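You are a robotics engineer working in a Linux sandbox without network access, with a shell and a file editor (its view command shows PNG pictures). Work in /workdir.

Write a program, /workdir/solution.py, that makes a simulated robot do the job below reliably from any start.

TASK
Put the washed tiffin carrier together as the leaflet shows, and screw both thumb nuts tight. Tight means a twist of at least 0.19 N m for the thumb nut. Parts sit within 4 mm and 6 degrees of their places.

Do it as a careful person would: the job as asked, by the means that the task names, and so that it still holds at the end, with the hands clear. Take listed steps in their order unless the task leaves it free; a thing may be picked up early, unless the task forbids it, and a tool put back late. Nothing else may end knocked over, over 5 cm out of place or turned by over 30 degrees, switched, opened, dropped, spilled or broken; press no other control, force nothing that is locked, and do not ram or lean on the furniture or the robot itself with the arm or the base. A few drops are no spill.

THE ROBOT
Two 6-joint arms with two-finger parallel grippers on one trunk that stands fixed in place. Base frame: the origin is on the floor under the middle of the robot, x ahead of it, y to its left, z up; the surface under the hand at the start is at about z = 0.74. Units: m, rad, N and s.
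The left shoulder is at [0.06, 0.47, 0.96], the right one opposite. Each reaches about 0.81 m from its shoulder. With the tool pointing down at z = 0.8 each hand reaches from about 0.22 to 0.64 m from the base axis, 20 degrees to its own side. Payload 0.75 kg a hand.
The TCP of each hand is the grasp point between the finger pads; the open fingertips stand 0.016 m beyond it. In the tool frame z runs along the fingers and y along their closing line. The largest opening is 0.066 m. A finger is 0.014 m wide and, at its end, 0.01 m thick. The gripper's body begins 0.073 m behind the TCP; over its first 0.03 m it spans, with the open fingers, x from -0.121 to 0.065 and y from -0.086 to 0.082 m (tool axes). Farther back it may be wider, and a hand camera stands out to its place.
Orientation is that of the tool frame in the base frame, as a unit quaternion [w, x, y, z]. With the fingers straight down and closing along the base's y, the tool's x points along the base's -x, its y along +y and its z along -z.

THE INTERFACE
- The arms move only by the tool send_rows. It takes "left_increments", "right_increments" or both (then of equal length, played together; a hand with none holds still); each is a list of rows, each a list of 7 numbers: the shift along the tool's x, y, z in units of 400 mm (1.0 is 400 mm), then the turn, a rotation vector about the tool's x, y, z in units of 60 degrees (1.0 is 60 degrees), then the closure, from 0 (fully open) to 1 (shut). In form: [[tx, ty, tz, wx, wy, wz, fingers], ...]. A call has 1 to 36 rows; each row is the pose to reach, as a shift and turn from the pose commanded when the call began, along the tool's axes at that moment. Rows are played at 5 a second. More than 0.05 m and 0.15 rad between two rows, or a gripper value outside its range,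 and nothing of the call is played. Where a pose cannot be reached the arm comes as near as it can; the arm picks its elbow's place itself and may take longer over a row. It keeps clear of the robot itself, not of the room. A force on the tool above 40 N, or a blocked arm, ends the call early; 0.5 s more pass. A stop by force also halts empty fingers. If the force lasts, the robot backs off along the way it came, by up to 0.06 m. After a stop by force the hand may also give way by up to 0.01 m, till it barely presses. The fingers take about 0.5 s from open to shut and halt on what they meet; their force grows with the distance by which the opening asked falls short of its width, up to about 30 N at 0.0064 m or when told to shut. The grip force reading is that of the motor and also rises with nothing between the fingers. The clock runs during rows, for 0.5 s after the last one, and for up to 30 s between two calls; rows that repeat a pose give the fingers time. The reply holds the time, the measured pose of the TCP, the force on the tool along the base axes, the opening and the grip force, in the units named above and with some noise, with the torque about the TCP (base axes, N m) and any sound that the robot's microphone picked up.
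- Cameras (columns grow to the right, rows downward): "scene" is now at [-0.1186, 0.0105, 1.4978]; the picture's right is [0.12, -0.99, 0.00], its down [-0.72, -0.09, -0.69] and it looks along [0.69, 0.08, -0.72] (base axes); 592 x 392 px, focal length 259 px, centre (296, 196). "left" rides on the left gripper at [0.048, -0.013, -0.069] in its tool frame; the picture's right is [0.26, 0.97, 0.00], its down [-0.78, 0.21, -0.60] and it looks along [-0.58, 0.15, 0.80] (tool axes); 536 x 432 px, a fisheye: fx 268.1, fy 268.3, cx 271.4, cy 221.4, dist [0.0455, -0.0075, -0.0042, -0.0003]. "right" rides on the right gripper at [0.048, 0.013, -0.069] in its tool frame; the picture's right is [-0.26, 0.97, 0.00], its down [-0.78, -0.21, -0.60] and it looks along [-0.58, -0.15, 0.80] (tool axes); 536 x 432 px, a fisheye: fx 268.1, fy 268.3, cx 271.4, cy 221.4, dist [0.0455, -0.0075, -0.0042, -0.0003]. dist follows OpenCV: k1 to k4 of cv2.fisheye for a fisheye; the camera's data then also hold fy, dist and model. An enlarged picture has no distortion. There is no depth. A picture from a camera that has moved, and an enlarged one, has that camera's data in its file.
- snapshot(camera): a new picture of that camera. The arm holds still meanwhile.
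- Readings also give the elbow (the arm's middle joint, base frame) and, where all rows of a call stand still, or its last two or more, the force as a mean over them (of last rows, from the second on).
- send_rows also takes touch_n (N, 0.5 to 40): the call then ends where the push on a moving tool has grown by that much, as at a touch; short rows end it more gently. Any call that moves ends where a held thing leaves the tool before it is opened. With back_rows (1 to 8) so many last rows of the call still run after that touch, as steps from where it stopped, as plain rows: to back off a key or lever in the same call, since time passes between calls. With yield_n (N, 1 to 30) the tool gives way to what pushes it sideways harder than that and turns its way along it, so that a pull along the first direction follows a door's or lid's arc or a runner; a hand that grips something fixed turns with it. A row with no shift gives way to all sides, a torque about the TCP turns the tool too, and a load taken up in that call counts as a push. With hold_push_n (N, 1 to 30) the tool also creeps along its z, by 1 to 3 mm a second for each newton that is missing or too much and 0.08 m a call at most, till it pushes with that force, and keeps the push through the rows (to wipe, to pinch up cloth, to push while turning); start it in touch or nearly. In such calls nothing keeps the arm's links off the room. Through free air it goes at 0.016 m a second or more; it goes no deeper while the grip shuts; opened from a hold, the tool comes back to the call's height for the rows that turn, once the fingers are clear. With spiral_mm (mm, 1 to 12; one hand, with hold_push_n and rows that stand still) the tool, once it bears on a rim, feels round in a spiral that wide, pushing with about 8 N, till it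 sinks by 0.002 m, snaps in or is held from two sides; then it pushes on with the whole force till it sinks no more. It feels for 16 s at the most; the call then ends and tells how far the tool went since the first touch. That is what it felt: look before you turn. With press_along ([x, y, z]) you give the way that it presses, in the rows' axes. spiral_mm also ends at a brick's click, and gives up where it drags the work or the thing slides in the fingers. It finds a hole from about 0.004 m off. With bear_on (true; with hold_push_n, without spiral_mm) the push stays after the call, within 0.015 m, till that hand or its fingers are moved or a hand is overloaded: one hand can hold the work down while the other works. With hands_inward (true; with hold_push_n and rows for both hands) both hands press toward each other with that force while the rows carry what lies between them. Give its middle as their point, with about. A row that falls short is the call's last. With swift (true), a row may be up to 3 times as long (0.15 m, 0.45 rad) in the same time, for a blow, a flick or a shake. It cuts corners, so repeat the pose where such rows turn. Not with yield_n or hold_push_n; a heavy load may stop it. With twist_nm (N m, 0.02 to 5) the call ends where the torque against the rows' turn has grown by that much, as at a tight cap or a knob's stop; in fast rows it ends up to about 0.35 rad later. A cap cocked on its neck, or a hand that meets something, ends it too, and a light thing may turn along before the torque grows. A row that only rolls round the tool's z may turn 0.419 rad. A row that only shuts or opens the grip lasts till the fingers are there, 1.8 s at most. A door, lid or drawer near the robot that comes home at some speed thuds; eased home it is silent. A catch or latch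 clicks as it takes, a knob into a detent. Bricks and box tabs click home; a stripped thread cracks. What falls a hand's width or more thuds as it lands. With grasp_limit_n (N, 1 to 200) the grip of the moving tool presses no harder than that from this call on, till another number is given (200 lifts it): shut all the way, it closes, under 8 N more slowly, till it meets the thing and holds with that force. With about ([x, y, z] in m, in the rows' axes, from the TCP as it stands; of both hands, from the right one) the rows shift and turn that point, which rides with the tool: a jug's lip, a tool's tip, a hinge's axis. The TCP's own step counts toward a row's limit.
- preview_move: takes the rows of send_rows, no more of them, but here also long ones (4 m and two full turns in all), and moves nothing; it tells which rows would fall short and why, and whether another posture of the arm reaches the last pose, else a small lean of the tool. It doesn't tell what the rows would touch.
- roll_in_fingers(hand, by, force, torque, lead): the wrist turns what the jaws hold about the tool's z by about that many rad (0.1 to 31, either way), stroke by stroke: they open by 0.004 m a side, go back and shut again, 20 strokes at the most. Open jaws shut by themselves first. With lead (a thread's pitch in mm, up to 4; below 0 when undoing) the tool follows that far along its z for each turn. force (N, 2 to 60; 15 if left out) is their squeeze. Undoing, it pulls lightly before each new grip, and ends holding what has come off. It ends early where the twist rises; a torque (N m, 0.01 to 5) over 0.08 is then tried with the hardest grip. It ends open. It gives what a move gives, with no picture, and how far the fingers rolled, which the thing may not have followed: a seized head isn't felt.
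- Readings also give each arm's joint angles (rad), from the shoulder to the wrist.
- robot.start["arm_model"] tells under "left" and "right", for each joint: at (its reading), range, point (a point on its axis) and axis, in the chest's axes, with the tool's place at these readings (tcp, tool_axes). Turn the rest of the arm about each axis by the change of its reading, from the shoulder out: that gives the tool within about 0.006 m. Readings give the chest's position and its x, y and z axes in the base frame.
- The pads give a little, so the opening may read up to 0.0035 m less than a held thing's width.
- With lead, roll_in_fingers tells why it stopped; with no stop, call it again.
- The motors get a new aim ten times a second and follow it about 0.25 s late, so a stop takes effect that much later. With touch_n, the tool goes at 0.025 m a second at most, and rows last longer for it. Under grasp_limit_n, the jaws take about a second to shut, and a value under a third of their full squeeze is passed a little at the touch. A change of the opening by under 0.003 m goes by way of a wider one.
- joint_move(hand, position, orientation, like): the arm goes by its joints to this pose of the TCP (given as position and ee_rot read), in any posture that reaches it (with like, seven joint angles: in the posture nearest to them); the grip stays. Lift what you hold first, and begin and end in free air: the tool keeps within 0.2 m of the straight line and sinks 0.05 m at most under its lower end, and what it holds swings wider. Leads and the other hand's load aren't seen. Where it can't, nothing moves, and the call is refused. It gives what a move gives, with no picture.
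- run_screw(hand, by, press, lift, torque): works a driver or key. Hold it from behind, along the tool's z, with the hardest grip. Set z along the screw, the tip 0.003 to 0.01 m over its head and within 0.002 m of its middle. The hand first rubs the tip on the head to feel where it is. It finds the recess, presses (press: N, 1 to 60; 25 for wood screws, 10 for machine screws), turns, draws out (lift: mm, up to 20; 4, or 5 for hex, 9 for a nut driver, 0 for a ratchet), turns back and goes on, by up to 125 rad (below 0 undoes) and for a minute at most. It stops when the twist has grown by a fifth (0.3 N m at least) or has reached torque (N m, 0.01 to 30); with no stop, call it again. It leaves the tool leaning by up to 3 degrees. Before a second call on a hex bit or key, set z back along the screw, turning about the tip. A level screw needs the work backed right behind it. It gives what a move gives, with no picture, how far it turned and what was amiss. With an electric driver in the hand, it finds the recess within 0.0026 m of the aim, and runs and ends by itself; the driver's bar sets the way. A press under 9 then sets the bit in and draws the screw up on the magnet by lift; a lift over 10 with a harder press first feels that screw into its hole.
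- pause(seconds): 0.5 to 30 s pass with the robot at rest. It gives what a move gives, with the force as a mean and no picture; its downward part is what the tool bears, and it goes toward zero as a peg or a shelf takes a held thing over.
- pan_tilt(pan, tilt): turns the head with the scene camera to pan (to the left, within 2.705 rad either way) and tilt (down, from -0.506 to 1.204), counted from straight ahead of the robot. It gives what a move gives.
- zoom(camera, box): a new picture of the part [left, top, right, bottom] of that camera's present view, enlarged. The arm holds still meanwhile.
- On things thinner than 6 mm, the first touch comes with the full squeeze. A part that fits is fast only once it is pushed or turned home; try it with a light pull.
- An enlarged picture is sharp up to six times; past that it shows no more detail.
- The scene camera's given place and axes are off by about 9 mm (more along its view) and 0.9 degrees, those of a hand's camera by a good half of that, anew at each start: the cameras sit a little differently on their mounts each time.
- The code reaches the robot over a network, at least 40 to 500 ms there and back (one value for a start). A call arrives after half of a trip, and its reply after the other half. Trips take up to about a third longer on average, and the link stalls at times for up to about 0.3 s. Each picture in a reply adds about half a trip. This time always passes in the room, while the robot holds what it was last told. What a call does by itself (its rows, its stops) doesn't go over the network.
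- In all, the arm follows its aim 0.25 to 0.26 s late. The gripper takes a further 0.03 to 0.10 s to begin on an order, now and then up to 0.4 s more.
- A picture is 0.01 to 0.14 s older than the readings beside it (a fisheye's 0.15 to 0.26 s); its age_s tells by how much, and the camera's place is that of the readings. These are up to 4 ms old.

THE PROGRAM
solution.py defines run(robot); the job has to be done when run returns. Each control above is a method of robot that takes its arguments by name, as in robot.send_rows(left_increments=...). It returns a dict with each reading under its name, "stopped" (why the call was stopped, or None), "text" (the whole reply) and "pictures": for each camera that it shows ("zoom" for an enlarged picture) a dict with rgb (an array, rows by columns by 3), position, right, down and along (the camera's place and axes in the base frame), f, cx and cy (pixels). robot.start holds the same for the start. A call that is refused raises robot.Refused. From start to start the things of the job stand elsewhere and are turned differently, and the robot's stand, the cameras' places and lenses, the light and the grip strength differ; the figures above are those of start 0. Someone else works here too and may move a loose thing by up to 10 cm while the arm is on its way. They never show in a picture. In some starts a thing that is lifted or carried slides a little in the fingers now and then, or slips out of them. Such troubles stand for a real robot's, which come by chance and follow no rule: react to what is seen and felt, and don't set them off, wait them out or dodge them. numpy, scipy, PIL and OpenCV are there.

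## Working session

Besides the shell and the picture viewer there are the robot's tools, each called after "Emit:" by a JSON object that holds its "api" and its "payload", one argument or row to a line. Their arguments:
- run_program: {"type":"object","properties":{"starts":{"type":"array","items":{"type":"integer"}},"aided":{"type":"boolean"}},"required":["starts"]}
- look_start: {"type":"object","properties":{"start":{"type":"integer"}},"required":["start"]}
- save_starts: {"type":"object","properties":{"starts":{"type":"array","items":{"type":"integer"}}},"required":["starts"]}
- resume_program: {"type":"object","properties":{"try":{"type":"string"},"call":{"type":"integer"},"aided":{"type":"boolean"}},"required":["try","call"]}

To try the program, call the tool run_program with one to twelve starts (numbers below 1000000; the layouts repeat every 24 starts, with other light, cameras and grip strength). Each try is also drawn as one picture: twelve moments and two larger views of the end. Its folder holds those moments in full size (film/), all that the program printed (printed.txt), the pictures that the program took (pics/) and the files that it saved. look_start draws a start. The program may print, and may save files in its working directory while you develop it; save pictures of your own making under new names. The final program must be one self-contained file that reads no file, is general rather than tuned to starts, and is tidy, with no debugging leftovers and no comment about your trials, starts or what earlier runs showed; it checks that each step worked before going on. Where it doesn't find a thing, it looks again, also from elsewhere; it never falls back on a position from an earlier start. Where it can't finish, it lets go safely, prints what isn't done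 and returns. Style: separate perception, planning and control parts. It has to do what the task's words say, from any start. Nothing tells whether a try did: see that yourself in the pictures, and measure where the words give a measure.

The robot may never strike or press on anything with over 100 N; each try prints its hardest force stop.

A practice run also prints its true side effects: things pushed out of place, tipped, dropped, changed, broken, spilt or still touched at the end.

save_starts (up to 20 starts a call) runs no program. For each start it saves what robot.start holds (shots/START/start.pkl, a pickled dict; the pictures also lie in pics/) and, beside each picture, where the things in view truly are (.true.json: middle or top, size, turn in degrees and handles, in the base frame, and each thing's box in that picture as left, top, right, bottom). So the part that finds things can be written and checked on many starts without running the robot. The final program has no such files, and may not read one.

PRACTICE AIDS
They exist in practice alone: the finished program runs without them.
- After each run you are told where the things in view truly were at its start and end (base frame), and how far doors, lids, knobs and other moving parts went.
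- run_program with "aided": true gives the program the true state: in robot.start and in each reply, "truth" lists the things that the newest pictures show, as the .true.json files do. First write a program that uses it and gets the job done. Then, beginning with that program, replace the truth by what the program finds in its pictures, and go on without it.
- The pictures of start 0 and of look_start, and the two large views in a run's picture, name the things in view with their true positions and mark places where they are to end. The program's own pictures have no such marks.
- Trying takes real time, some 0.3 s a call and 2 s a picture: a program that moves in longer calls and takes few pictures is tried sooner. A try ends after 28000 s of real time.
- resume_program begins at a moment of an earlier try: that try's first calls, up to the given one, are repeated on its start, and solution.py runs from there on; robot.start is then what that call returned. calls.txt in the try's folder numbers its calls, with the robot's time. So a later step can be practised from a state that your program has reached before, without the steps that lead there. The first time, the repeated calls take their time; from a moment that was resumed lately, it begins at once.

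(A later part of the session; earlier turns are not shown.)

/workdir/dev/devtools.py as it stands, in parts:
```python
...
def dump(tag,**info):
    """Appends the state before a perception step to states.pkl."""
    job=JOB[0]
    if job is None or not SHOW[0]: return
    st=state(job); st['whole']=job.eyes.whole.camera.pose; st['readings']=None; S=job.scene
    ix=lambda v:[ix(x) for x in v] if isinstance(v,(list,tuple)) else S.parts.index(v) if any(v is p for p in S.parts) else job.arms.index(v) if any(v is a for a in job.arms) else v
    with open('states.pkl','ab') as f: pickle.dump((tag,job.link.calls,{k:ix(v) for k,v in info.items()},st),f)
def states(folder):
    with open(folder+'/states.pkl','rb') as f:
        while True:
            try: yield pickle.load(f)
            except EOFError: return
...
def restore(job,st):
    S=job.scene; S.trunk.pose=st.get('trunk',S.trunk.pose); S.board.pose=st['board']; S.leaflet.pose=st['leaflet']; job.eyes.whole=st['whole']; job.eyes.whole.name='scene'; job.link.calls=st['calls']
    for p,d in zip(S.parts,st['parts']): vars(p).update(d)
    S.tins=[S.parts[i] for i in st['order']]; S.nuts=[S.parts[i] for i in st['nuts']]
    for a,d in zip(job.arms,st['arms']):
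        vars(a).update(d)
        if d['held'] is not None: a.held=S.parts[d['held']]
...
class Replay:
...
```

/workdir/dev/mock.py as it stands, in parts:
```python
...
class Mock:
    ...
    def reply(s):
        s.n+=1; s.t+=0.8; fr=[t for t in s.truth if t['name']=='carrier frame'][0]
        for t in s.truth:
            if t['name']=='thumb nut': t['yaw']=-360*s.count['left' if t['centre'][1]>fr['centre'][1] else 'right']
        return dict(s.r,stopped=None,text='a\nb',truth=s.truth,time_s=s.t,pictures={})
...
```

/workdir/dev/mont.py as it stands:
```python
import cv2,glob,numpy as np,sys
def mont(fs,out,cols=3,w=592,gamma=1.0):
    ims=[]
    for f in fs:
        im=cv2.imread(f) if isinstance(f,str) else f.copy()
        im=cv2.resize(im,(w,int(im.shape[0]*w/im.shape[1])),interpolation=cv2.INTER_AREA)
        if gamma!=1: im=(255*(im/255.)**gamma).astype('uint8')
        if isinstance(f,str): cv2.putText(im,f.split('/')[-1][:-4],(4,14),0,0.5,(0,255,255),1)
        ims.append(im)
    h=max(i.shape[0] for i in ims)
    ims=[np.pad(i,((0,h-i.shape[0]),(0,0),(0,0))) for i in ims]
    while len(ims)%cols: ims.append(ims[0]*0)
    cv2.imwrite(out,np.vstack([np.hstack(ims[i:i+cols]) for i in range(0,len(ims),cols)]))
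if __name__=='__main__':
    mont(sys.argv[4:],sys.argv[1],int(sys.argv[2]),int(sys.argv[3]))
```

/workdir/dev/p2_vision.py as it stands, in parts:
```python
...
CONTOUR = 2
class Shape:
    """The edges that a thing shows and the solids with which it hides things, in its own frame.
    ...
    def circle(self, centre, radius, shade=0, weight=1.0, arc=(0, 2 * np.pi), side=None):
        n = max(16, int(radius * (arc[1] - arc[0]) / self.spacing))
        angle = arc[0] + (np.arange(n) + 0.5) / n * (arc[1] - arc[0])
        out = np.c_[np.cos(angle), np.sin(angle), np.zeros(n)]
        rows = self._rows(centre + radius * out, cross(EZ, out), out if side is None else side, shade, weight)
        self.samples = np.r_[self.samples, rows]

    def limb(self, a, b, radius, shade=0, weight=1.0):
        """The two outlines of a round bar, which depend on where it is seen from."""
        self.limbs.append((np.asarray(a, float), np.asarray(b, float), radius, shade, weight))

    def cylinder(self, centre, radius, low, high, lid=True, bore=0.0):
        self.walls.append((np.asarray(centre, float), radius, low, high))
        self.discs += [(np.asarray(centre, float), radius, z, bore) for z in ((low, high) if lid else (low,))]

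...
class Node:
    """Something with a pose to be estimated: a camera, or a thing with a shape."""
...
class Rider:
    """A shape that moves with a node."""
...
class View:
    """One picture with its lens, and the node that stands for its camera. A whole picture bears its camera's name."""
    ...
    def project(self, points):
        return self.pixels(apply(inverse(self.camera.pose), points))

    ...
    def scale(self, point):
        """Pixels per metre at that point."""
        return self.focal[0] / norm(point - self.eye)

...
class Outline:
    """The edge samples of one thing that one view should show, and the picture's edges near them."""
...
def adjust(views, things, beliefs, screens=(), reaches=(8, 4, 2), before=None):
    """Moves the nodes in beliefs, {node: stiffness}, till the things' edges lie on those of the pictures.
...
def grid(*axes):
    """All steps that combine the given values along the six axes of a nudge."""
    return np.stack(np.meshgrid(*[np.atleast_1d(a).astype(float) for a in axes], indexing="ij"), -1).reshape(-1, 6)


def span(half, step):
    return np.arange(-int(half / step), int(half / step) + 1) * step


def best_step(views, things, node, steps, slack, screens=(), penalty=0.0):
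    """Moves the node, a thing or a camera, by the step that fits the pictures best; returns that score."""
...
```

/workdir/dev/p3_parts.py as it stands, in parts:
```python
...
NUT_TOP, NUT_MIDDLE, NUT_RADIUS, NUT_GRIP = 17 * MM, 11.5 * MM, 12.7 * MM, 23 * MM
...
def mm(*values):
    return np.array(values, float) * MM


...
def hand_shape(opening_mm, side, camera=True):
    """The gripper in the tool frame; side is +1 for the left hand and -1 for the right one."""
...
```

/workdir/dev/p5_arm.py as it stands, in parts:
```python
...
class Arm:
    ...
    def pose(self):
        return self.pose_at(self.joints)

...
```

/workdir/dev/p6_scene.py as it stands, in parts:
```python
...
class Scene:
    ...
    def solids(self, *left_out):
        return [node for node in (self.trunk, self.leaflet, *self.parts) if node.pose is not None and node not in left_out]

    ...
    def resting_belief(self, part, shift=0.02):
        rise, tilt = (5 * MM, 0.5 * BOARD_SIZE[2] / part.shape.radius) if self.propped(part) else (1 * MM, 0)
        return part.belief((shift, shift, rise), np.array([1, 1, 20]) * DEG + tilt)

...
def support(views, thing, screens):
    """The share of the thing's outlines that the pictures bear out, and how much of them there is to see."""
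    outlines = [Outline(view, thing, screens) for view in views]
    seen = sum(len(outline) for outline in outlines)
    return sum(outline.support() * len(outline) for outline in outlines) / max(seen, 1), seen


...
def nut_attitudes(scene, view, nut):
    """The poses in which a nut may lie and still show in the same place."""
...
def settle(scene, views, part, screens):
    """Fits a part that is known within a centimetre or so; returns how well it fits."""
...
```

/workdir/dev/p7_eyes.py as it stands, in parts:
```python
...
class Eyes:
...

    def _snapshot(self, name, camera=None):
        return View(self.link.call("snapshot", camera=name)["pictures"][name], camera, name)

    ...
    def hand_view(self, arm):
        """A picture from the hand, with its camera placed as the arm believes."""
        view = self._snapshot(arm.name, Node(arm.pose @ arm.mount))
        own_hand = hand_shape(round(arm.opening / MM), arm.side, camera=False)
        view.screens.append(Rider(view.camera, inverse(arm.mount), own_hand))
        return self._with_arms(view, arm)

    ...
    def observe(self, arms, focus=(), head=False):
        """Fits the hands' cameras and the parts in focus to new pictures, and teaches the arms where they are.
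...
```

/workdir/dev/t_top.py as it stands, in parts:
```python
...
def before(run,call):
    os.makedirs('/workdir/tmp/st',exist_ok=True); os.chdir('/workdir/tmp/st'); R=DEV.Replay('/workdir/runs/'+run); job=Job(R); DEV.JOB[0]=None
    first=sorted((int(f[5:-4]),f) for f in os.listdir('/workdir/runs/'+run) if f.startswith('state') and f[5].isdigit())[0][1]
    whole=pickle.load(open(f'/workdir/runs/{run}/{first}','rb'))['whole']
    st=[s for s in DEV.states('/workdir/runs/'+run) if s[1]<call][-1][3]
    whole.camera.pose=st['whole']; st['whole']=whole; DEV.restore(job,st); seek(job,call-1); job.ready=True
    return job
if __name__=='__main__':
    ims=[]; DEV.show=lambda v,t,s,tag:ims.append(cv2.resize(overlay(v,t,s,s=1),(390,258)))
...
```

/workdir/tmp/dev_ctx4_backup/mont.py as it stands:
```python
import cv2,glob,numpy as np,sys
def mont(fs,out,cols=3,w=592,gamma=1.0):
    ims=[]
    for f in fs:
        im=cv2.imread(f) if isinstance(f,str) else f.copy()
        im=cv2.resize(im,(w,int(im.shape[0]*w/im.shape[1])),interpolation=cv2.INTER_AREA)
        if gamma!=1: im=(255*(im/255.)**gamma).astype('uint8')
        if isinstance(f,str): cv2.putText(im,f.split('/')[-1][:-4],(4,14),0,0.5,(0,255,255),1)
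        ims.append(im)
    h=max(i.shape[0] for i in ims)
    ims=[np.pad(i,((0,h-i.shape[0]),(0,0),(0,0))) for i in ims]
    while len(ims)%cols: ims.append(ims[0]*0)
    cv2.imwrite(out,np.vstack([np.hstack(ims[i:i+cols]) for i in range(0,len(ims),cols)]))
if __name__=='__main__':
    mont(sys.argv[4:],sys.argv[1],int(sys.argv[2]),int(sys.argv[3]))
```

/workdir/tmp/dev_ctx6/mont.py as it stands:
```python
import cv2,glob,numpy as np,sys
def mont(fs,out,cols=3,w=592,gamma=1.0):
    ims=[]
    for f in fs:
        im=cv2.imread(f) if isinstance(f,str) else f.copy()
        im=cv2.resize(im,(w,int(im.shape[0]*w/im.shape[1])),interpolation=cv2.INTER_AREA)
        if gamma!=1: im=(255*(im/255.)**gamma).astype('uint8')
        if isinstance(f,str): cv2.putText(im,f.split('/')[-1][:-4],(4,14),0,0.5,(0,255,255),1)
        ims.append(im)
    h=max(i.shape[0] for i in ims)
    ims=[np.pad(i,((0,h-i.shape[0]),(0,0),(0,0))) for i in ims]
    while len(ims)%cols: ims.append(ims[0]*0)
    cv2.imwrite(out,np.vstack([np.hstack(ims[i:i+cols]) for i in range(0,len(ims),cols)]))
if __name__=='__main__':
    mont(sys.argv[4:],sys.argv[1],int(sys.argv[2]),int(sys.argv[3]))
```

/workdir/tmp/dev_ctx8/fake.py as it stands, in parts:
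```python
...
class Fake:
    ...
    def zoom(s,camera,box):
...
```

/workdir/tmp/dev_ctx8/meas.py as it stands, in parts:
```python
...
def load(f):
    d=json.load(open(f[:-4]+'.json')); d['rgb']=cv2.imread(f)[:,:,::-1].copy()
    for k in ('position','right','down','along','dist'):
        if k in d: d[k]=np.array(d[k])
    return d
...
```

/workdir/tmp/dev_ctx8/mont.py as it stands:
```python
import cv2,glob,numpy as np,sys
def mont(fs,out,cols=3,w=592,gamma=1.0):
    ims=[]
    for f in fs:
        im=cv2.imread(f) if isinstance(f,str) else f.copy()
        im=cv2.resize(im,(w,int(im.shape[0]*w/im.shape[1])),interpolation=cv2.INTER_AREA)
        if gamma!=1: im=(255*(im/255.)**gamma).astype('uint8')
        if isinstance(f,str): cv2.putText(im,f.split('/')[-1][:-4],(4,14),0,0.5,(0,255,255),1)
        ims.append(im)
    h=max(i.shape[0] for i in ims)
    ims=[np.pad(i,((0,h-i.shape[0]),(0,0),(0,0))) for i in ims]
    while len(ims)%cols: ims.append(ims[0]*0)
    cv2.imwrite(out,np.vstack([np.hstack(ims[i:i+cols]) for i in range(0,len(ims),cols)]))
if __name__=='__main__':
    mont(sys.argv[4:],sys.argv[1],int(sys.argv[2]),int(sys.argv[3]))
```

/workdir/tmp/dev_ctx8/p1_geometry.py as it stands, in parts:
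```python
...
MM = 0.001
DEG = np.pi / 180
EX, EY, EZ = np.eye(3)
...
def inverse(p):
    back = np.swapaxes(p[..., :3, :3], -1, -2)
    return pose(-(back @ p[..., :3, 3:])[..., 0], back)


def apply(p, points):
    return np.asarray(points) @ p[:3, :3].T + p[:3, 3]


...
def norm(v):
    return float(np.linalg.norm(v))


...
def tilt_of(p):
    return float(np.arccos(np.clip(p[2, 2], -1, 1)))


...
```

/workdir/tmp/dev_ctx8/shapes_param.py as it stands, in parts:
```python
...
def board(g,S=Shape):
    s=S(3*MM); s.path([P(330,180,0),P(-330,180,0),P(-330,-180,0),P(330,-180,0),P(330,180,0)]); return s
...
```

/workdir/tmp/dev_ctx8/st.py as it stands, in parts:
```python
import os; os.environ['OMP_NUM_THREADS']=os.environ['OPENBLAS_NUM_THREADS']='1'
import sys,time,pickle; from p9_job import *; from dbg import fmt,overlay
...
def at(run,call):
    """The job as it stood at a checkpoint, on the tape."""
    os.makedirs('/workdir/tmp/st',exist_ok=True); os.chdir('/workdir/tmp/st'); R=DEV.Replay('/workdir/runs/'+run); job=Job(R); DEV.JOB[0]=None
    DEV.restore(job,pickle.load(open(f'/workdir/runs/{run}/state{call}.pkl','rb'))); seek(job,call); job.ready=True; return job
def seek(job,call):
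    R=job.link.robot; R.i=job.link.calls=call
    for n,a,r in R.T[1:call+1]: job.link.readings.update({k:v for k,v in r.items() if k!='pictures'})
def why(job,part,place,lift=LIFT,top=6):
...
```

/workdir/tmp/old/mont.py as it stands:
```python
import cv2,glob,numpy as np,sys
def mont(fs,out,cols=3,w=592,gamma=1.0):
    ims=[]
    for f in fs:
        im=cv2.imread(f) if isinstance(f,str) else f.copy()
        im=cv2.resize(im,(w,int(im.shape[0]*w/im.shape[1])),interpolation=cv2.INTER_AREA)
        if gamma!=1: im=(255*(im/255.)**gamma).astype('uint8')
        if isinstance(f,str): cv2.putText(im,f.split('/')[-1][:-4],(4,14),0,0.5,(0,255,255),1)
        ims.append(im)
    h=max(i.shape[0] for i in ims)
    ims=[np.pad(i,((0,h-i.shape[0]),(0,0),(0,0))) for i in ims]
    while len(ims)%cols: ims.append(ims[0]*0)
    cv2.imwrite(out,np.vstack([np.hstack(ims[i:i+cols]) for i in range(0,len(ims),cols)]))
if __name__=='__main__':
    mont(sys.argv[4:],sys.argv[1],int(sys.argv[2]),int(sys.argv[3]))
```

```bash
cd /workdir/runs; A=039_start123/ov; B=039_start131/ov; sed -n '595,625p' 039_start131/log.txt | grep -n picture | head -12; python /workdir/dev/mont.py /workdir/tmp/m.png 4 480 $A/188* $A/193* $A/194* $A/200* $A/210* $(ls $B/*_nut.jpg | tail -7)
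```

```text
2:1055.5 #421    picture 244
6:1055.5 #423    picture 245
9:1055.5 #425    picture 246
11:1055.5 #426    picture 247
13:1066.3 #430    picture 248
15:1066.3 #431    picture 249
19:1066.3 #432    picture 250
20:1066.3 #432    picture 251
21:1076.0 #434    picture 252
25:1076.0 #436    picture 253
28:1076.0 #438    picture 254
30:1076.0 #439    picture 255
```

View /workdir/tmp/m.png

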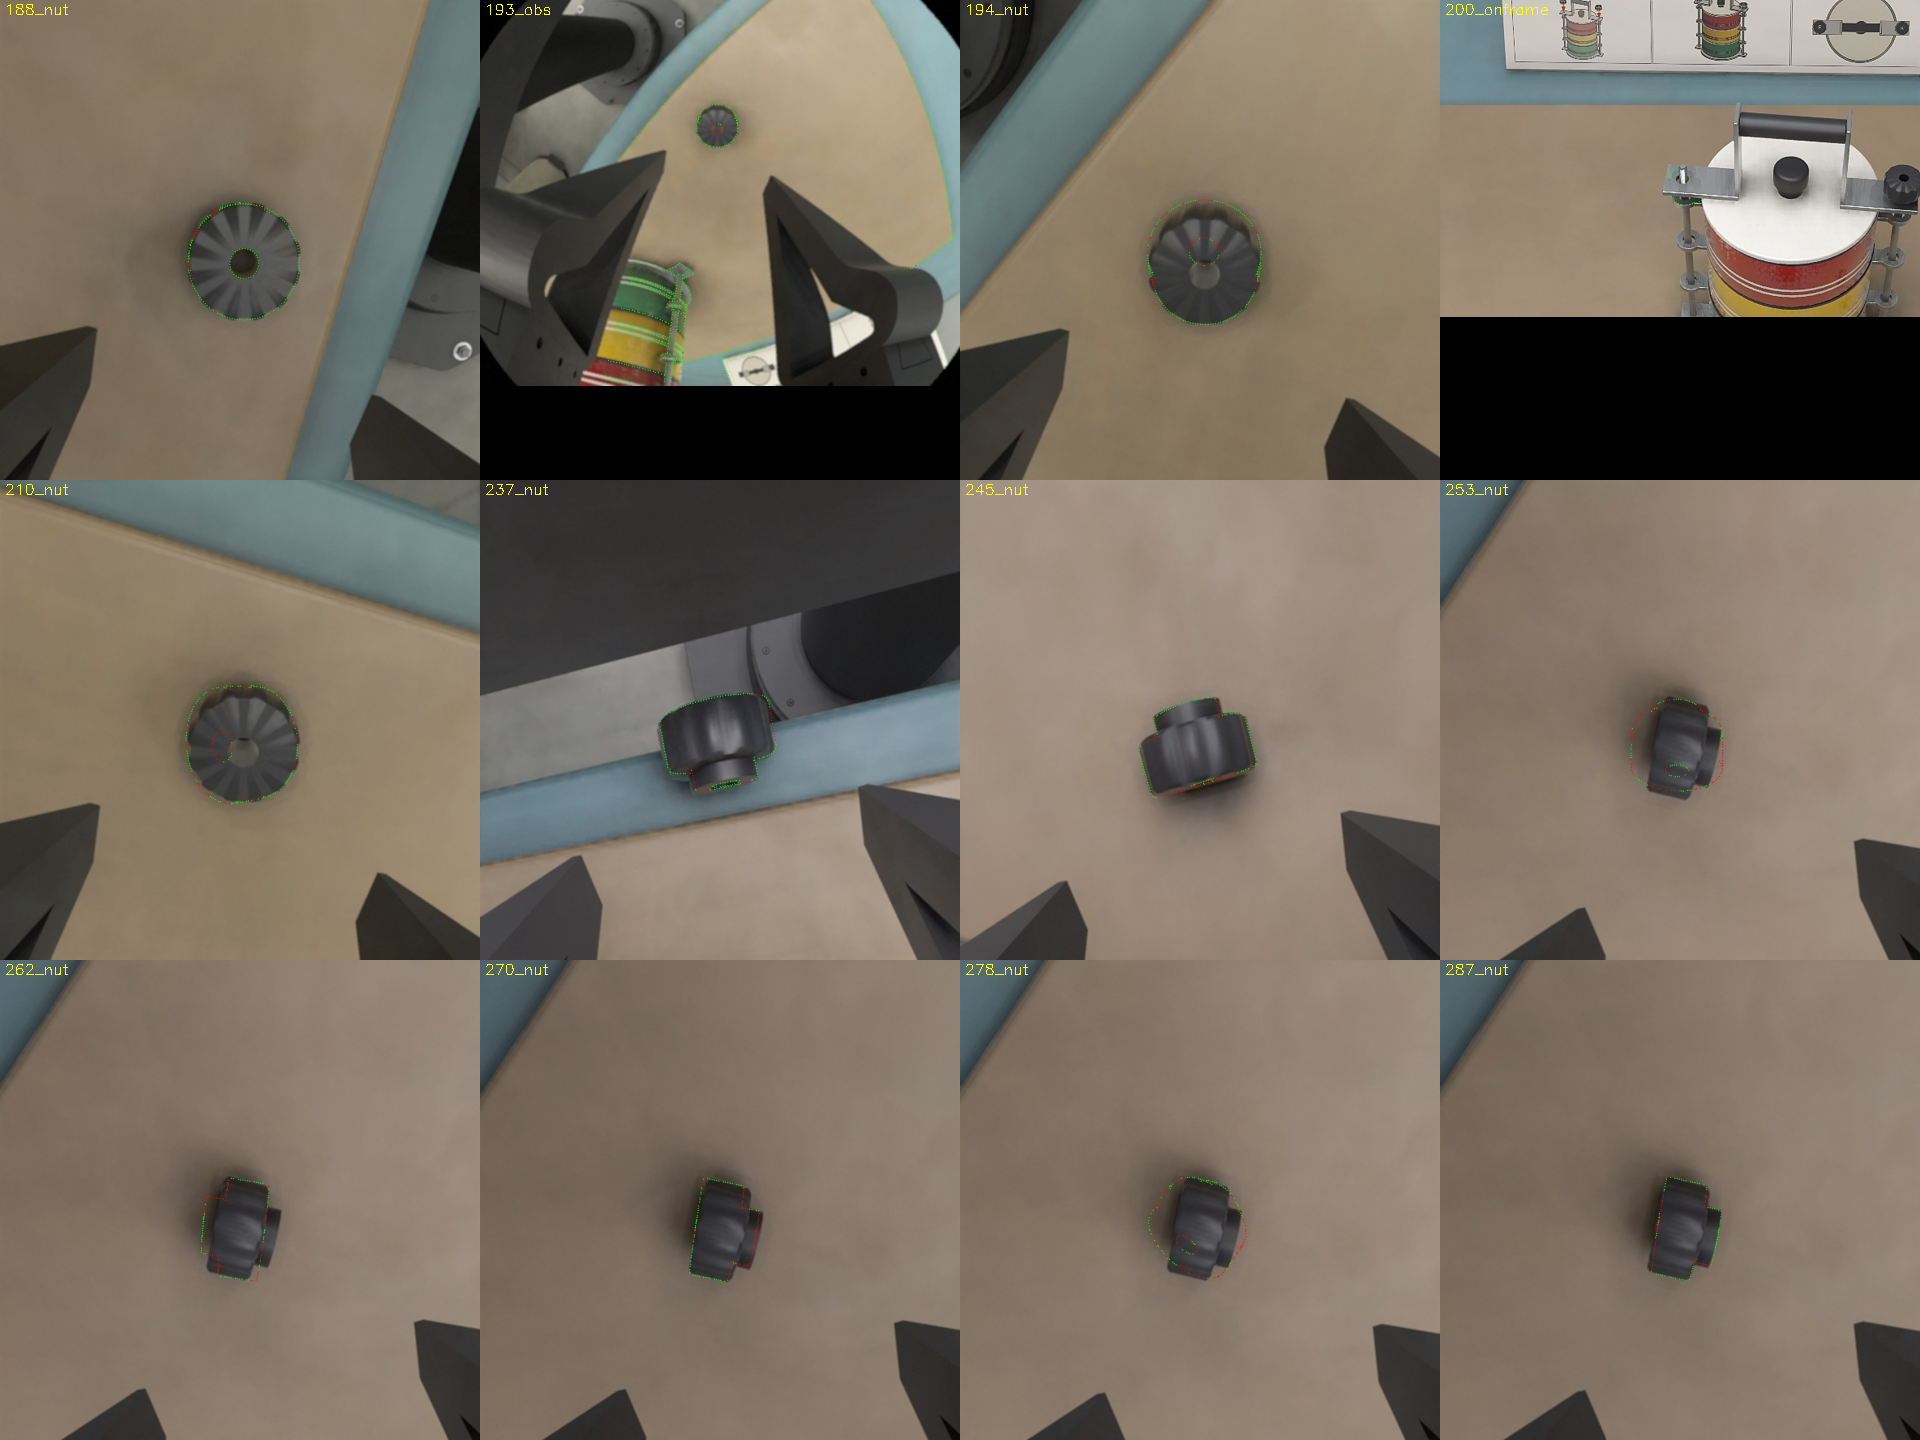

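```bash
cd /workdir/dev; ls -d ../runs/03[3-9]_* | while read d; do [ -f $d/tape.pkl ] && [ -f $d/states.pkl ] && echo -n "$(basename $d) "; done; echo; cat > mk_nuts.py <<'E'
"""Collects the hands' close-ups of loose nuts from the tapes."""
import os; os.environ['OMP_NUM_THREADS']=os.environ['OPENBLAS_NUM_THREADS']='1'
import sys,time,pickle; from p9_job import *
from st import seek
DEV.SHOW[0]=False; DEV.log=lambda *a:None
os.chdir('/workdir/tmp/st'); os.makedirs('../nuts',exist_ok=True)
for run in sys.argv[1:]:
  try:
    R=DEV.Replay('/workdir/runs/'+run); job=Job(R); DEV.JOB[0]=None; S=job.scene; out=[]
    first=sorted((int(f[5:-4]),f) for f in os.listdir('/workdir/runs/'+run) if f.startswith('state') and f[5].isdigit())[0][1]
    whole=pickle.load(open(f'/workdir/runs/{run}/{first}','rb'))['whole']
    for tag,call,info,st in DEV.states('/workdir/runs/'+run):
        if len(info['arms'])!=1 or len(info['focus'])!=1 or info['head'] or info['focus'][0]<6 or [t[0] for t in R.T[call+1:call+4]]!=['snapshot','snapshot','zoom']: continue
        whole.camera.pose=st['whole']; st['whole']=whole; DEV.restore(job,st); seek(job,call)
        arm,nut=job.arms[info['arms'][0]],S.parts[info['focus'][0]]; prior=nut.pose
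        fit=job.eyes.observe([arm],[nut])[0]; wide=job.eyes.hand_view(arm); R.zoom()
        tr=[t for t in R.T[call+2][2].get('truth') or [] if t['name']=='thumb nut']; tr=min(tr,key=lambda t:norm(nut.pose[:3,3]-t['centre']),default=None)
        if tr and norm(nut.pose[:3,3]-tr['centre'])>0.05: tr=None
        out.append(dict(run=run,call=call,pic=R.T[call+3][2]['pictures']['zoom'],wide=R.T[call+2][2]['pictures'][arm.name],cam=wide.camera.pose,prior=prior,pose=nut.pose,fit=fit,truth=tr,board=S.board.pose,trunk=S.trunk.pose,
                        poses=[p.pose for p in S.parts],k=info['focus'][0],mount=arm.mount,opening=arm.opening,side=arm.side))
    pickle.dump(out,open(f'../nuts/{run}.pkl','wb')); print(run,len(out),end='; ',flush=True)
  except Exception as e: print(run,'ERR',repr(e)[:80])
E
ls -d ../runs/03[3-9]_* | while read d; do [ -f $d/tape.pkl ] && [ -f $d/states.pkl ] && basename $d; done | xargs -P2 -n5 python mk_nuts.py
```

```text
033_start0 033_start3 035_start25 035_start31 035_start37 035_start48 035_start54 035_start76 035_start77 035_start80 035_start81 035_start82 035_start90 035_start95 037_start81 038_start100 038_start101 038_start103 038_start104 038_start106 038_start43 038_start44 038_start45 038_start46 038_start87 038_start97 038_start98 039_start120 039_start123 039_start126 039_start129 039_start131 039_start132 039_start133 039_start134 039_start136 039_start137 039_start138 039_start143 
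033_start0 3; 035_start48 3; 033_start3 2; 035_start25 3; 035_start54 6; 035_start31 6; 035_start76 5; 035_start37 3; 035_start77 3; 035_start81 2; 035_start82 4; 035_start80 8; 035_start90 4; 035_start95 7; 037_start81 ERR KeyError('left')
038_start100 10; 038_start101 3; 038_start43 4; 038_start44 3; 038_start103 6; 038_start45 4; 038_start104 6; 038_start106 3; 038_start46 13; 038_start97 4; 038_start87 5; 039_start129 2; 038_start98 9; 039_start120 4; 039_start131 11; 039_start132 7; 039_start123 10; 039_start133 3; 039_start126 6; 039_start134 5; 039_start136 4; 039_start137 4; 039_start138 6; 039_start143 8; 
```

```bash
cd /workdir/dev; sed -n 135,189p p3_parts.py; cat > t_nut2.py <<'E'
import os; os.environ['OMP_NUM_THREADS']=os.environ['OPENBLAS_NUM_THREADS']='1'
import sys,time,pickle,glob; from p9_job import *; from dbg import overlay
import p6_scene
DEV.SHOW[0]=False; DEV.log=lambda *a:None
C=[c for f in sorted(glob.glob('/workdir/tmp/nuts/*.pkl')) for c in pickle.load(open(f,'rb'))]
def setup(c,shrink=1.0):
    S=Scene(); S.board.pose=c['board']; S.trunk.pose=c['trunk']
    for p,x in zip(S.parts,c['poses']): p.pose=x
    p=dict(c['pic'],rgb=cv2.imdecode(c['pic']['rgb'],1))
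    if shrink!=1:
        p['rgb']=cv2.resize(p['rgb'],None,fx=shrink,fy=shrink,interpolation=cv2.INTER_AREA)
        for k in ('f','fy','cx','cy'):
            if k in p: p[k]=p[k]*shrink
    v=View(p,Node(c['cam'])); v.screens.append(Rider(v.camera,inverse(c['mount']),hand_shape(round(c['opening']/MM),c['side'],camera=False)))
    return S,v,S.parts[c['k']]
def there(c):
    return c['truth'] and norm((c['pose'][:3,3]-c['truth']['centre'])[:2])<0.035
def tile(v,nut,text,size=190):
    c=v.project(apply(nut.pose,EZ*0.01)); h=0.024*v.scale(nut.pose[:3,3]); s=size/2/h
    im=cv2.warpAffine(np.clip(v.rgb,0,255).astype('uint8')[...,::-1].copy(),np.array([[s,0,size/2-s*c[0]],[0,s,size/2-s*c[1]]]),(size,size),flags=cv2.INTER_CUBIC)
    for q in Outline(v,nut,[],gap=2).pixels: cv2.circle(im,tuple(int(x) for x in (q-c)*s+size/2),1,(0,255,0),-1)
    cv2.putText(im,text,(2,12),0,0.42,(0,255,255),1); return im
def sheet(ims,out='/workdir/tmp/m.png',cols=10):
    ims=ims+[ims[0]*0]*(-len(ims)%cols); cv2.imwrite(out,np.vstack([np.hstack(ims[k:k+cols]) for k in range(0,len(ims),cols)]))
if __name__=='__main__':
    shrink=float(sys.argv[1]); res=[]; ims=[]
    for i,c in enumerate(C):
        S,v,nut=setup(c,shrink); fit=settle(S,[v],nut,S.solids(nut)); t=c['truth']['tilt'] if there(c) else None
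        res.append((i,fit,tilt_of(nut.pose)/DEG,t,v.scale(nut.pose[:3,3]))); ims.append(tile(v,nut,'%d %.2f %d/%s'%(i,fit,tilt_of(nut.pose)/DEG,t)))
    pickle.dump((res,ims),open(f'/workdir/tmp/nutres_{shrink}.pkl','wb'))
    P=[r for r in res if r[3] is not None]; N=[r for r in res if r[3] is None]
    print(shrink,'there',len(P),'fit pct',np.percentile([r[1] for r in P],[0,3,10,25,50]).round(2),'below',sum(r[1]<0.58 for r in P),'wrong tilt',[(r[0],int(r[2]),r[3]) for r in P if abs(r[2]-r[3])>20],'\n  absent',sorted(round(r[1],2) for r in N)[::-1],'scale',np.percentile([r[4] for r in res],[0,50,100]).round())
E
time (for s in 1 0.5; do python t_nut2.py $s & done; wait)
```

```text
        """The rests at all the turns that look different; with spin, a round rest is turned too."""
        return np.concatenate([about_z(np.arange(0, (period or (2 * np.pi if spin else step)) - 1e-6, step)) @ rest
                               for rest, period in self.rests])


def on_side(angle, height, shift):
    return pose((0, shift, height), rot(EX * angle))


FRAME = Kind("frame", 0.35, frame_shape(), (pose(), np.pi), mark=base_shape())
TIN = Kind("tin", 0.12, tin_shape(), (pose(), np.pi))
LID = Kind("lid", 0.06, lid_shape(), (pose(), 0))
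HANDLE = Kind("handle", 0.06, handle_shape(), (pose(), np.pi), (on_side(90 * DEG, 13 * MM, 30 * MM), 2 * np.pi))
NUT = Kind("nut", 0.01, nut_shape(), (pose(), 0), (on_side(45 * DEG, 5.3 * MM, 8 * MM), 2 * np.pi),
           (on_side(90 * DEG, NUT_RADIUS, 11 * MM), 2 * np.pi))


@lru_cache(None)
def finger_edges(opening_mm):
    """The fingers' outline as the camera on the same hand sees it."""
    shape = Shape()
    tip_out, tip_in, root_out, root_in = mm(6.35, 2, 17.15), mm(-3.4, -0.1, 17.15), mm(14.4, 19.75, -23), mm(-25.2, 6, -43)
    for k in (1, -1):
        on = lambda p: (p + mm(0, opening_mm / 2, 0)) * (1, k, 1)
        shape.line(on(tip_out), on(0.1 * tip_out + 0.9 * root_out), side=k * EY, shade=1)
        shape.line(on(tip_in), on(root_in), side=-k * EY, shade=1)
        shape.line(on(tip_out * (1, 0, 1)), on(tip_in), side=-k * EY, shade=1)
    return shape


@lru_cache(None)
def hand_shape(opening_mm, side, camera=True):
    """The gripper in the tool frame; side is +1 for the left hand and -1 for the right one."""
    shape = Shape(mesh=12 * MM)
    finger = [(7, -0.5, 18), (-4.5, -0.5, 18), (7, 3, 18), (-4.5, 3, 18), (17, 22, -28), (-20, 22, -28),
              (-31, 4, -55), (-31, 30, -55), (22, 4, -50), (22, 28, -50), (-31, 4, -74), (-31, 30, -74), (18, 30, -74)]
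    for k in (1, -1):
        shape.hull([mm(x, k * (y + opening_mm / 2), z) for x, y, z in finger])
    shape.box(mm(-36, -86, -100), mm(26, 86, -73))
    shape.box(mm(-40, -38, -150), mm(34, 38, -100))
    shape.box(mm(-121, -22, -140), mm(-36, 22, -73))
    shape.box(mm(-26, -34, -225), mm(26, 34, -150))
    if camera:
        shape.box(mm(26, -13 * side - 15, -100), mm(66, -13 * side + 15, -64))
    return shape


def link_shape():
    """The upper arm or the forearm, along z from the elbow."""
    shape = Shape(mesh=25 * MM)
    shape.cylinder((0, 0), 0.042, -0.03, 0.32)
    return shape


LINK = link_shape()
0.5 there 187 fit pct [0.54 0.6  0.73 0.77 0.79] below 2 wrong tilt [(53, 67, 0), (137, 45, 0), (139, 45, 0), (140, 44, 0), (141, 44, 0), (142, 45, 0), (144, 20, 0), (157, 45, 90)] 
  absent [0.44, 0.43, 0.38, 0.37, 0.34, 0.24, 0.23, 0.17, 0.16, 0.15, 0.15, 0.11] scale [ 982. 2060. 2393.]
1.0 there 187 fit pct [0.44 0.46 0.63 0.69 0.71] below 15 wrong tilt [(53, 50, 0), (125, 44, 0), (137, 45, 0), (139, 45, 0), (141, 45, 0), (142, 45, 0), (151, 49, 93), (157, 45, 90), (160, 44, 90)] 
  absent [0.33, 0.31, 0.3, 0.29, 0.27, 0.23, 0.21, 0.11, 0.1, 0.1, 0.09, 0.08] scale [1912. 4119. 4786.]
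real	2m13.490s
user	3m46.542s
sys	0m2.245s
```

```bash
cd /workdir/dev; python - <<'E'
import pickle,cv2,numpy as np
res,ims=pickle.load(open('/workdir/tmp/nutres_0.5.pkl','rb'))
sel=[r[0] for r in res if r[3] is not None and (r[1]<0.74 or abs(r[2]-r[3])>12 or r[3]>10)]
print(len(sel)); ims=[ims[i] for i in sel][:70]; ims+=[ims[0]*0]*(-len(ims)%10)
cv2.imwrite('/workdir/tmp/m.png',np.vstack([np.hstack(ims[k:k+10]) for k in range(0,len(ims),10)]))
E
```

```text
43
```

View /workdir/tmp/m.png

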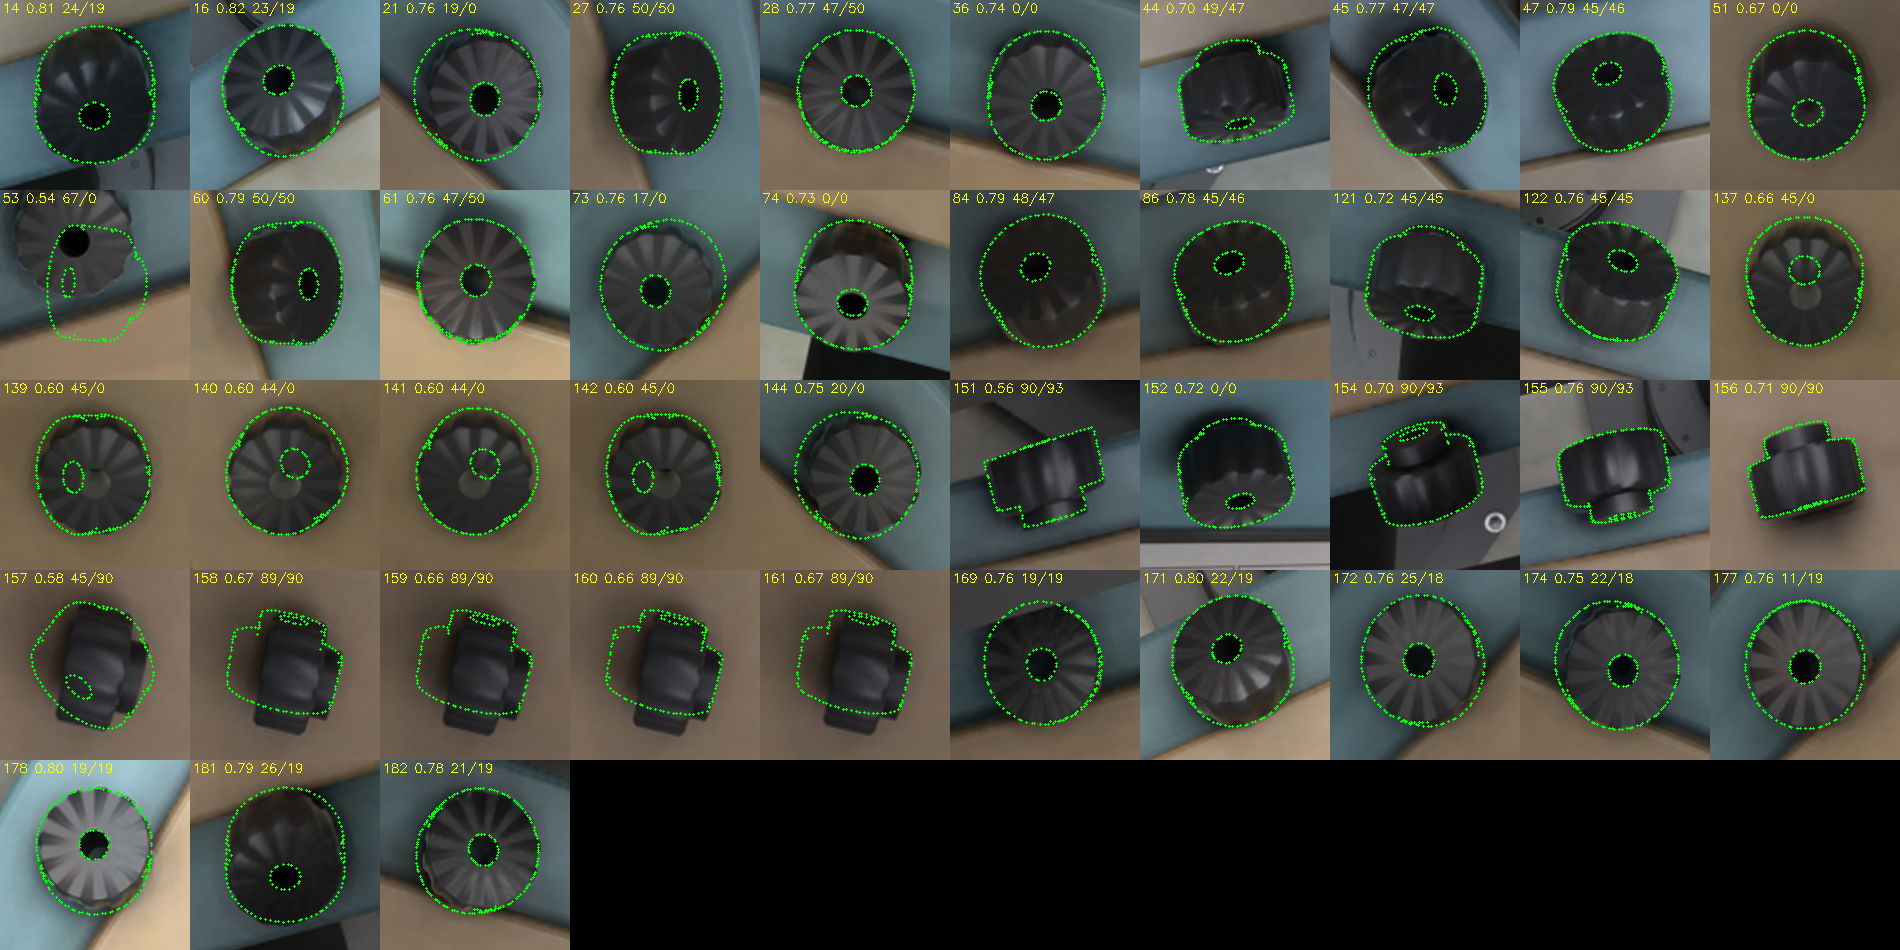

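```bash
cd /workdir/dev; cp p3_parts.py ../tmp/p3_039.py; cp p6_scene.py ../tmp/p6_039.py; cp p7_eyes.py ../tmp/p7_039.py; cp p9_job.py ../tmp/p9_039.py; cp p2_vision.py ../tmp/p2_039.py; cat > t_nut3.py <<'E'
from t_nut2 import *
import p2_vision,p3_parts
res,_=pickle.load(open('/workdir/tmp/nutres_0.5.pkl','rb'))
SEL=[r[0] for r in res if r[3] is None or r[1]<0.74 or abs(r[2]-r[3])>12 or r[3]>10 or r[0]%12==0]
def shape(hole,w):
    s=Shape(spacing=0.6*MM,mesh=4*MM)
    for z in (5.5,16.7): s.circle(mm(0,0,z),NUT_RADIUS,shade=CONTOUR)
    s.limb(mm(0,0,6),mm(0,0,16),NUT_RADIUS+0.2*MM,shade=1)
    s.circle(EZ*NUT_TOP,3.3*MM,shade=hole,weight=w); s.circle(mm(0,0,0),3.3*MM,shade=hole)
    s.circle(mm(0,0,0.2),7.5*MM,shade=CONTOUR); s.limb(mm(0,0,0.5),mm(0,0,5),7.5*MM,shade=1)
    s.cylinder((0,0),12.2*MM,5.8*MM,16.6*MM); s.cylinder((0,0),7.1*MM,0.4*MM,5.8*MM); return s
def cands(S,v,nut):
    scale=v.scale(nut.pose[:3,3]); scr=S.solids(nut)
    best_step([v],[nut],nut,grid(span(9*MM,1.5*MM),span(9*MM,1.5*MM),0,0,0,0),2,scr); out=[]
    for st in [nut.pose]+nut_attitudes(S,v,nut):
        nut.pose=st; adjust([v],[nut],{nut:S.resting_belief(nut)},scr,(max(5,2.5*MM*scale),3,2)); f=[]
        for fl in (5,10,20):
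            p2_vision.EDGE_FLOOR=fl; f.append(support([v],nut,scr)[0])
        p2_vision.EDGE_FLOOR=5.0; out.append((f,nut.pose))
    return out
if __name__=='__main__':
    shrink,hole=float(sys.argv[1]),int(sys.argv[2]); out={}
    for i in SEL:
        S,v,nut=setup(C[i],shrink); nut.shape=shape(hole,3); out[i]=cands(S,v,nut)
    pickle.dump(out,open(f'/workdir/tmp/cand_{shrink}_{hole}.pkl','wb'))
E
time (python t_nut3.py 0.5 0 & python t_nut3.py 0.65 0; wait); cat > t_nut4.py <<'E'
from t_nut3 import *
for name in sys.argv[1:]:
    out=pickle.load(open(f'/workdir/tmp/cand_{name}.pkl','rb'))
    for k in range(3):
        M=[];F=[];A=[]
        for i,cs in out.items():
            t=res[i][3]
            if t is None: A.append(max(f[k] for f,p in cs)); continue
            if i==53: continue
            right=lambda p:abs(tilt_of(p)/DEG-t)<22 and (i not in range(157,162) or p[:3,2]@(0.55,-0.84,0)>0.9)
            a=max([f[k] for f,p in cs if right(p)],default=0); b=max([f[k] for f,p in cs if not right(p)],default=0); M.append((round(a-b,2),i)); F.append((round(a,2),i))
        print(name,k,'margins',sorted(M)[:9],'\n   fits',sorted(F)[:7],'absent',round(max(A),2))
E
python t_nut4.py 0.5_0 0.65_0
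```

```text
0.5_0 0 margins [(-0.03, 154), (0.01, 161), (0.03, 27), (0.03, 44), (0.03, 157), (0.03, 160), (0.04, 159), (0.04, 169), (0.05, 60)] 
   fits [(0.68, 160), (0.69, 151), (0.69, 154), (0.69, 161), (0.7, 44), (0.7, 157), (0.7, 158)] absent 0.5
0.5_0 1 margins [(-0.02, 154), (0.03, 161), (0.05, 160), (0.06, 44), (0.06, 157), (0.07, 27), (0.07, 158), (0.07, 159), (0.08, 169)] 
   fits [(0.61, 151), (0.63, 154), (0.64, 160), (0.64, 161), (0.65, 157), (0.65, 158), (0.66, 159)] absent 0.45
0.5_0 2 margins [(-0.01, 154), (0.04, 161), (0.06, 160), (0.07, 157), (0.07, 158), (0.07, 159), (0.08, 44), (0.09, 27), (0.09, 151)] 
   fits [(0.48, 151), (0.52, 154), (0.53, 160), (0.53, 161), (0.54, 158), (0.54, 159), (0.55, 157)] absent 0.37
0.65_0 0 margins [(-0.01, 154), (0.04, 151), (0.04, 161), (0.05, 44), (0.05, 160), (0.06, 60), (0.07, 27), (0.07, 157), (0.07, 158)] 
   fits [(0.62, 151), (0.65, 161), (0.66, 154), (0.67, 160), (0.68, 157), (0.68, 158), (0.69, 44)] absent 0.5
0.65_0 1 margins [(-0.0, 154), (0.05, 151), (0.07, 161), (0.08, 44), (0.08, 160), (0.1, 27), (0.1, 157), (0.1, 158), (0.1, 159)] 
   fits [(0.53, 151), (0.59, 154), (0.59, 161), (0.62, 157), (0.62, 158), (0.62, 159), (0.62, 160)] absent 0.47
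0.65_0 2 margins [(0.0, 154), (0.06, 151), (0.07, 161), (0.09, 157), (0.09, 158), (0.09, 160), (0.1, 159), (0.12, 27), (0.12, 44)] 
   fits [(0.41, 151), (0.47, 161), (0.48, 154), (0.5, 158), (0.5, 159), (0.5, 160), (0.51, 157)] absent 0.43
real	0m43.591s
user	1m23.901s
sys	0m0.742s
```

```bash
cd /workdir/runs; for r in 136 143 132 138; do echo "== $r"; grep -v "picture\|watch\|checkpoint" 039_start$r/log.txt | grep -B7 -A3 TROUBLE | cut -c1-150; done
```

```text
== 136
 153.1 #63 at grasp   -0.4   -0.5   -1.4 | -0.19   0.09   0.32
 154.2 #64 gripped 0.0054 23.0   -0.5    0.1   -0.7 | -0.01   0.18   0.10
 156.6 #67 obs right surprise    3.1    0.4    0.4 |  0.11   0.36   0.44 fit 0.77 of 838 [0.84]
 156.6 #67 in hand 0.0054   -0.6    1.1   -1.2 | -1.11  -0.10  -0.03
 156.6 #67    truth carrier frame [0.502, -0.038, 0.875] 0.0 1 [0.782, 0.968]
 156.6 #67    plan frame [(1, 0, 0, 1)] [0.0, 1.24] 2
 164.8 #70 obs right surprise   -0.5    0.9   -0.6 | -0.23  -0.21  -0.24 fit 0.83 of 907 [0.81]
 164.8 #70 TROUBLE the right arm cannot reach that far
 164.8 #72    likely tin [(0.83, 0), (0.81, 0), (0.8, 0), (0.55, 2), (0.45, 3)]
 164.8 #73   tin sweep 0.00 fit 0.82 [ 0.572 -0.267  0.751] 0
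 164.8 #74   tin sweep 0.00 fit 0.80 [0.537 0.347 0.75 ] 0
--
 164.8 #76    likely nut [(0.85, 0), (0.13, 45), (0.0, 45), (0.37, 45)]
 164.8 #77   nut sweep 0.00 fit 0.84 [0.31  0.162 0.75 ] 0
 164.8 #77    plan frame [(1, 0, 0, 3)] [0.0, 0.64] 16
 183.2 #80 obs right surprise    1.4   -0.4   -0.0 | -0.01   0.12   0.02 fit 0.80 of 381 [0.37]
 192.8 #85 obs right surprise    0.2   -0.7   -3.0 |  0.40   0.26  -0.08 fit 0.65 of 750 [0.3]
 192.8 #85 put down 0.30    0.0    0.0    0.0 |  0.00   0.00   0.00
 192.8 #85    truth carrier frame [0.293, 0.022, 0.841] 115.0 0 [0.75, 0.931]
 192.8 #85 TROUBLE the frame did not stay where it was put
 200.5 #88    likely tin [(0.82, 0), (0.81, 0), (0.8, 0), (0.54, 1)]
 200.5 #89   tin sweep 0.00 fit 0.81 [ 0.572 -0.267  0.751] 0
 200.5 #90   tin sweep 0.00 fit 0.80 [0.537 0.347 0.751] 0
== 143
 328.7 #129    plan nut [(1, 74, 0, 15)] [0.15, 0.16] 55
 328.7 #129    plan nut [(0, 134, 0, 23)] [0.06, 0.29] 62
 328.7 #129    plan handle [(0, 19, 0, 1)] [0.13, 0.17] 3
 328.7 #129 ===== tin
 328.7 #129    plan tin [(1, 114, 0, 2)] [0.0, 0.06] 3
 340.7 #132 obs right surprise   -1.0   -0.3    0.2 | -0.27  -0.05  -0.05 fit 0.61 of 549 [0.57]
 340.7 #133    likely tin []
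 340.7 #133 TROUBLE the tin is not where it was
 345.9 #137 on frame tin (0.4895132863996197, 1046) (array([ 0.00386622,  0.00040972, -0.01374918]), 0.3738267125832479)
 345.9 #137    likely tin [(0.81, 0), (0.83, 0), (0.8, 0), (0.53, 3), (0.58, 1), (0.49, 2)]
 345.9 #138   tin sweep 0.00 fit 0.82 [ 0.507 -0.407  0.751] 0
--
 380.7 #150    plan nut [(1, 74, 0, 3)] [0.16, 0.16] 56
 380.7 #150    plan nut [(0, 45, 0, 5)] [0.06, 0.29] 64
 380.7 #150    plan handle [(0, 19, 0, 2)] [0.13, 0.17] 3
 380.7 #150 ===== tin
 380.7 #150    plan tin [(1, 114, 0, 1)] [0.0, 0.06] 3
 390.3 #153 obs right surprise   -0.6    0.1   -0.0 | -0.17  -0.16  -0.07 fit 0.61 of 559 [0.57]
 390.3 #154    likely tin []
 390.3 #154 TROUBLE the tin is not where it was
 395.4 #158 on frame tin (0.48361794282953985, 1052) (array([-0.00372783,  0.00059119, -0.01430531]), 0.3922487674791763)
 395.4 #158    likely tin [(0.81, 0), (0.83, 0), (0.8, 0), (0.56, 3), (0.58, 2), (0.48, 3)]
 395.4 #159   tin sweep 0.00 fit 0.82 [ 0.507 -0.407  0.751] 0
--
 426.3 #171    plan nut [(1, 74, 0, 3)] [0.18, 0.16] 56
 426.3 #171    plan nut [(0, 45, 0, 5)] [0.06, 0.29] 63
 426.3 #171    plan handle [(0, 19, 0, 2)] [0.13, 0.17] 3
 426.3 #171 ===== tin
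 426.3 #171    plan tin [(1, 114, 0, 1)] [0.0, 0.06] 3
 435.7 #174 obs right surprise   -0.5   -0.0   -0.0 | -0.09  -0.15  -0.01 fit 0.57 of 565 [0.52]
 435.7 #175    likely tin []
 435.7 #175 TROUBLE the tin is not where it was
 440.7 #179 on frame tin (0.4859624650990528, 1051) (array([-0.00396548,  0.00143048, -0.01431124]), 0.4043574262123647)
 440.7 #179    likely tin [(0.82, 0), (0.83, 0), (0.8, 0), (0.57, 3), (0.56, 1), (0.49, 2)]
 440.7 #180   tin sweep 0.00 fit 0.82 [ 0.507 -0.407  0.751] 0
== 132
 137.2 #49    plan nut [(1, 1, 0, 283), (0, 180, 283, 25)] [0.47, 1.42, 1.82, 1.47] 264
 159.9 #52 obs right surprise   -0.2   -0.7    0.6 | -0.10   0.01   0.06 fit 0.55 of 170 [0.12]
 159.9 #54 nut 0.21 [ 0.212 -0.122  0.753] [ 0.69 -0.72 -0.01]
 159.9 #55    likely nut [(0.46, 89), (0.57, 45), (0.43, 45), (0.35, 45)]
 159.9 #56   nut sweep 0.00 fit 0.44 [ 0.207 -0.106  0.753] 89
 159.9 #57   nut sweep 0.00 fit 0.40 [ 0.187 -0.131  0.753] 89
 159.9 #58   nut sweep 0.00 fit 0.50 [ 0.187 -0.032  0.745] 46
 159.9 #58 TROUBLE the nut is not where it was
 177.9 #61    likely tin [(0.81, 0), (0.81, 0), (0.8, 0), (0.45, 10)]
 177.9 #62   tin sweep 0.00 fit 0.82 [0.549 0.143 0.751] 0
 177.9 #63   tin sweep 0.00 fit 0.80 [ 0.578 -0.441  0.75 ] 0
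== 138
 118.5 #44 obs right surprise   -2.4   -0.6    0.3 |  0.08   0.07  -0.09 fit 0.72 of 511 [0.17]
 118.5 #46 nut 0.23 [ 0.22  -0.24   0.764] [ 1.   -0.02  0.02]
 118.5 #47    likely nut [(0.54, 91), (0.52, 90), (0.5, 45), (0.47, 70)]
 118.5 #48   nut sweep 0.00 fit 0.53 [ 0.177 -0.106  0.753] 91
 118.5 #49   nut sweep 0.00 fit 0.40 [ 0.176 -0.189  0.753] 90
 118.5 #50   nut sweep 0.00 fit 0.37 [ 0.187 -0.358  0.745] 44
 118.5 #51   nut sweep 0.00 fit 0.41 [ 0.237 -0.213  0.763] 90
 118.5 #51 TROUBLE the nut is not where it was
 131.8 #54    likely tin [(0.82, 0), (0.81, 0), (0.8, 0)]
 131.8 #55   tin sweep 0.00 fit 0.81 [ 0.52  -0.331  0.751] 0
 131.8 #56   tin sweep 0.00 fit 0.81 [0.519 0.1   0.751] 0
```

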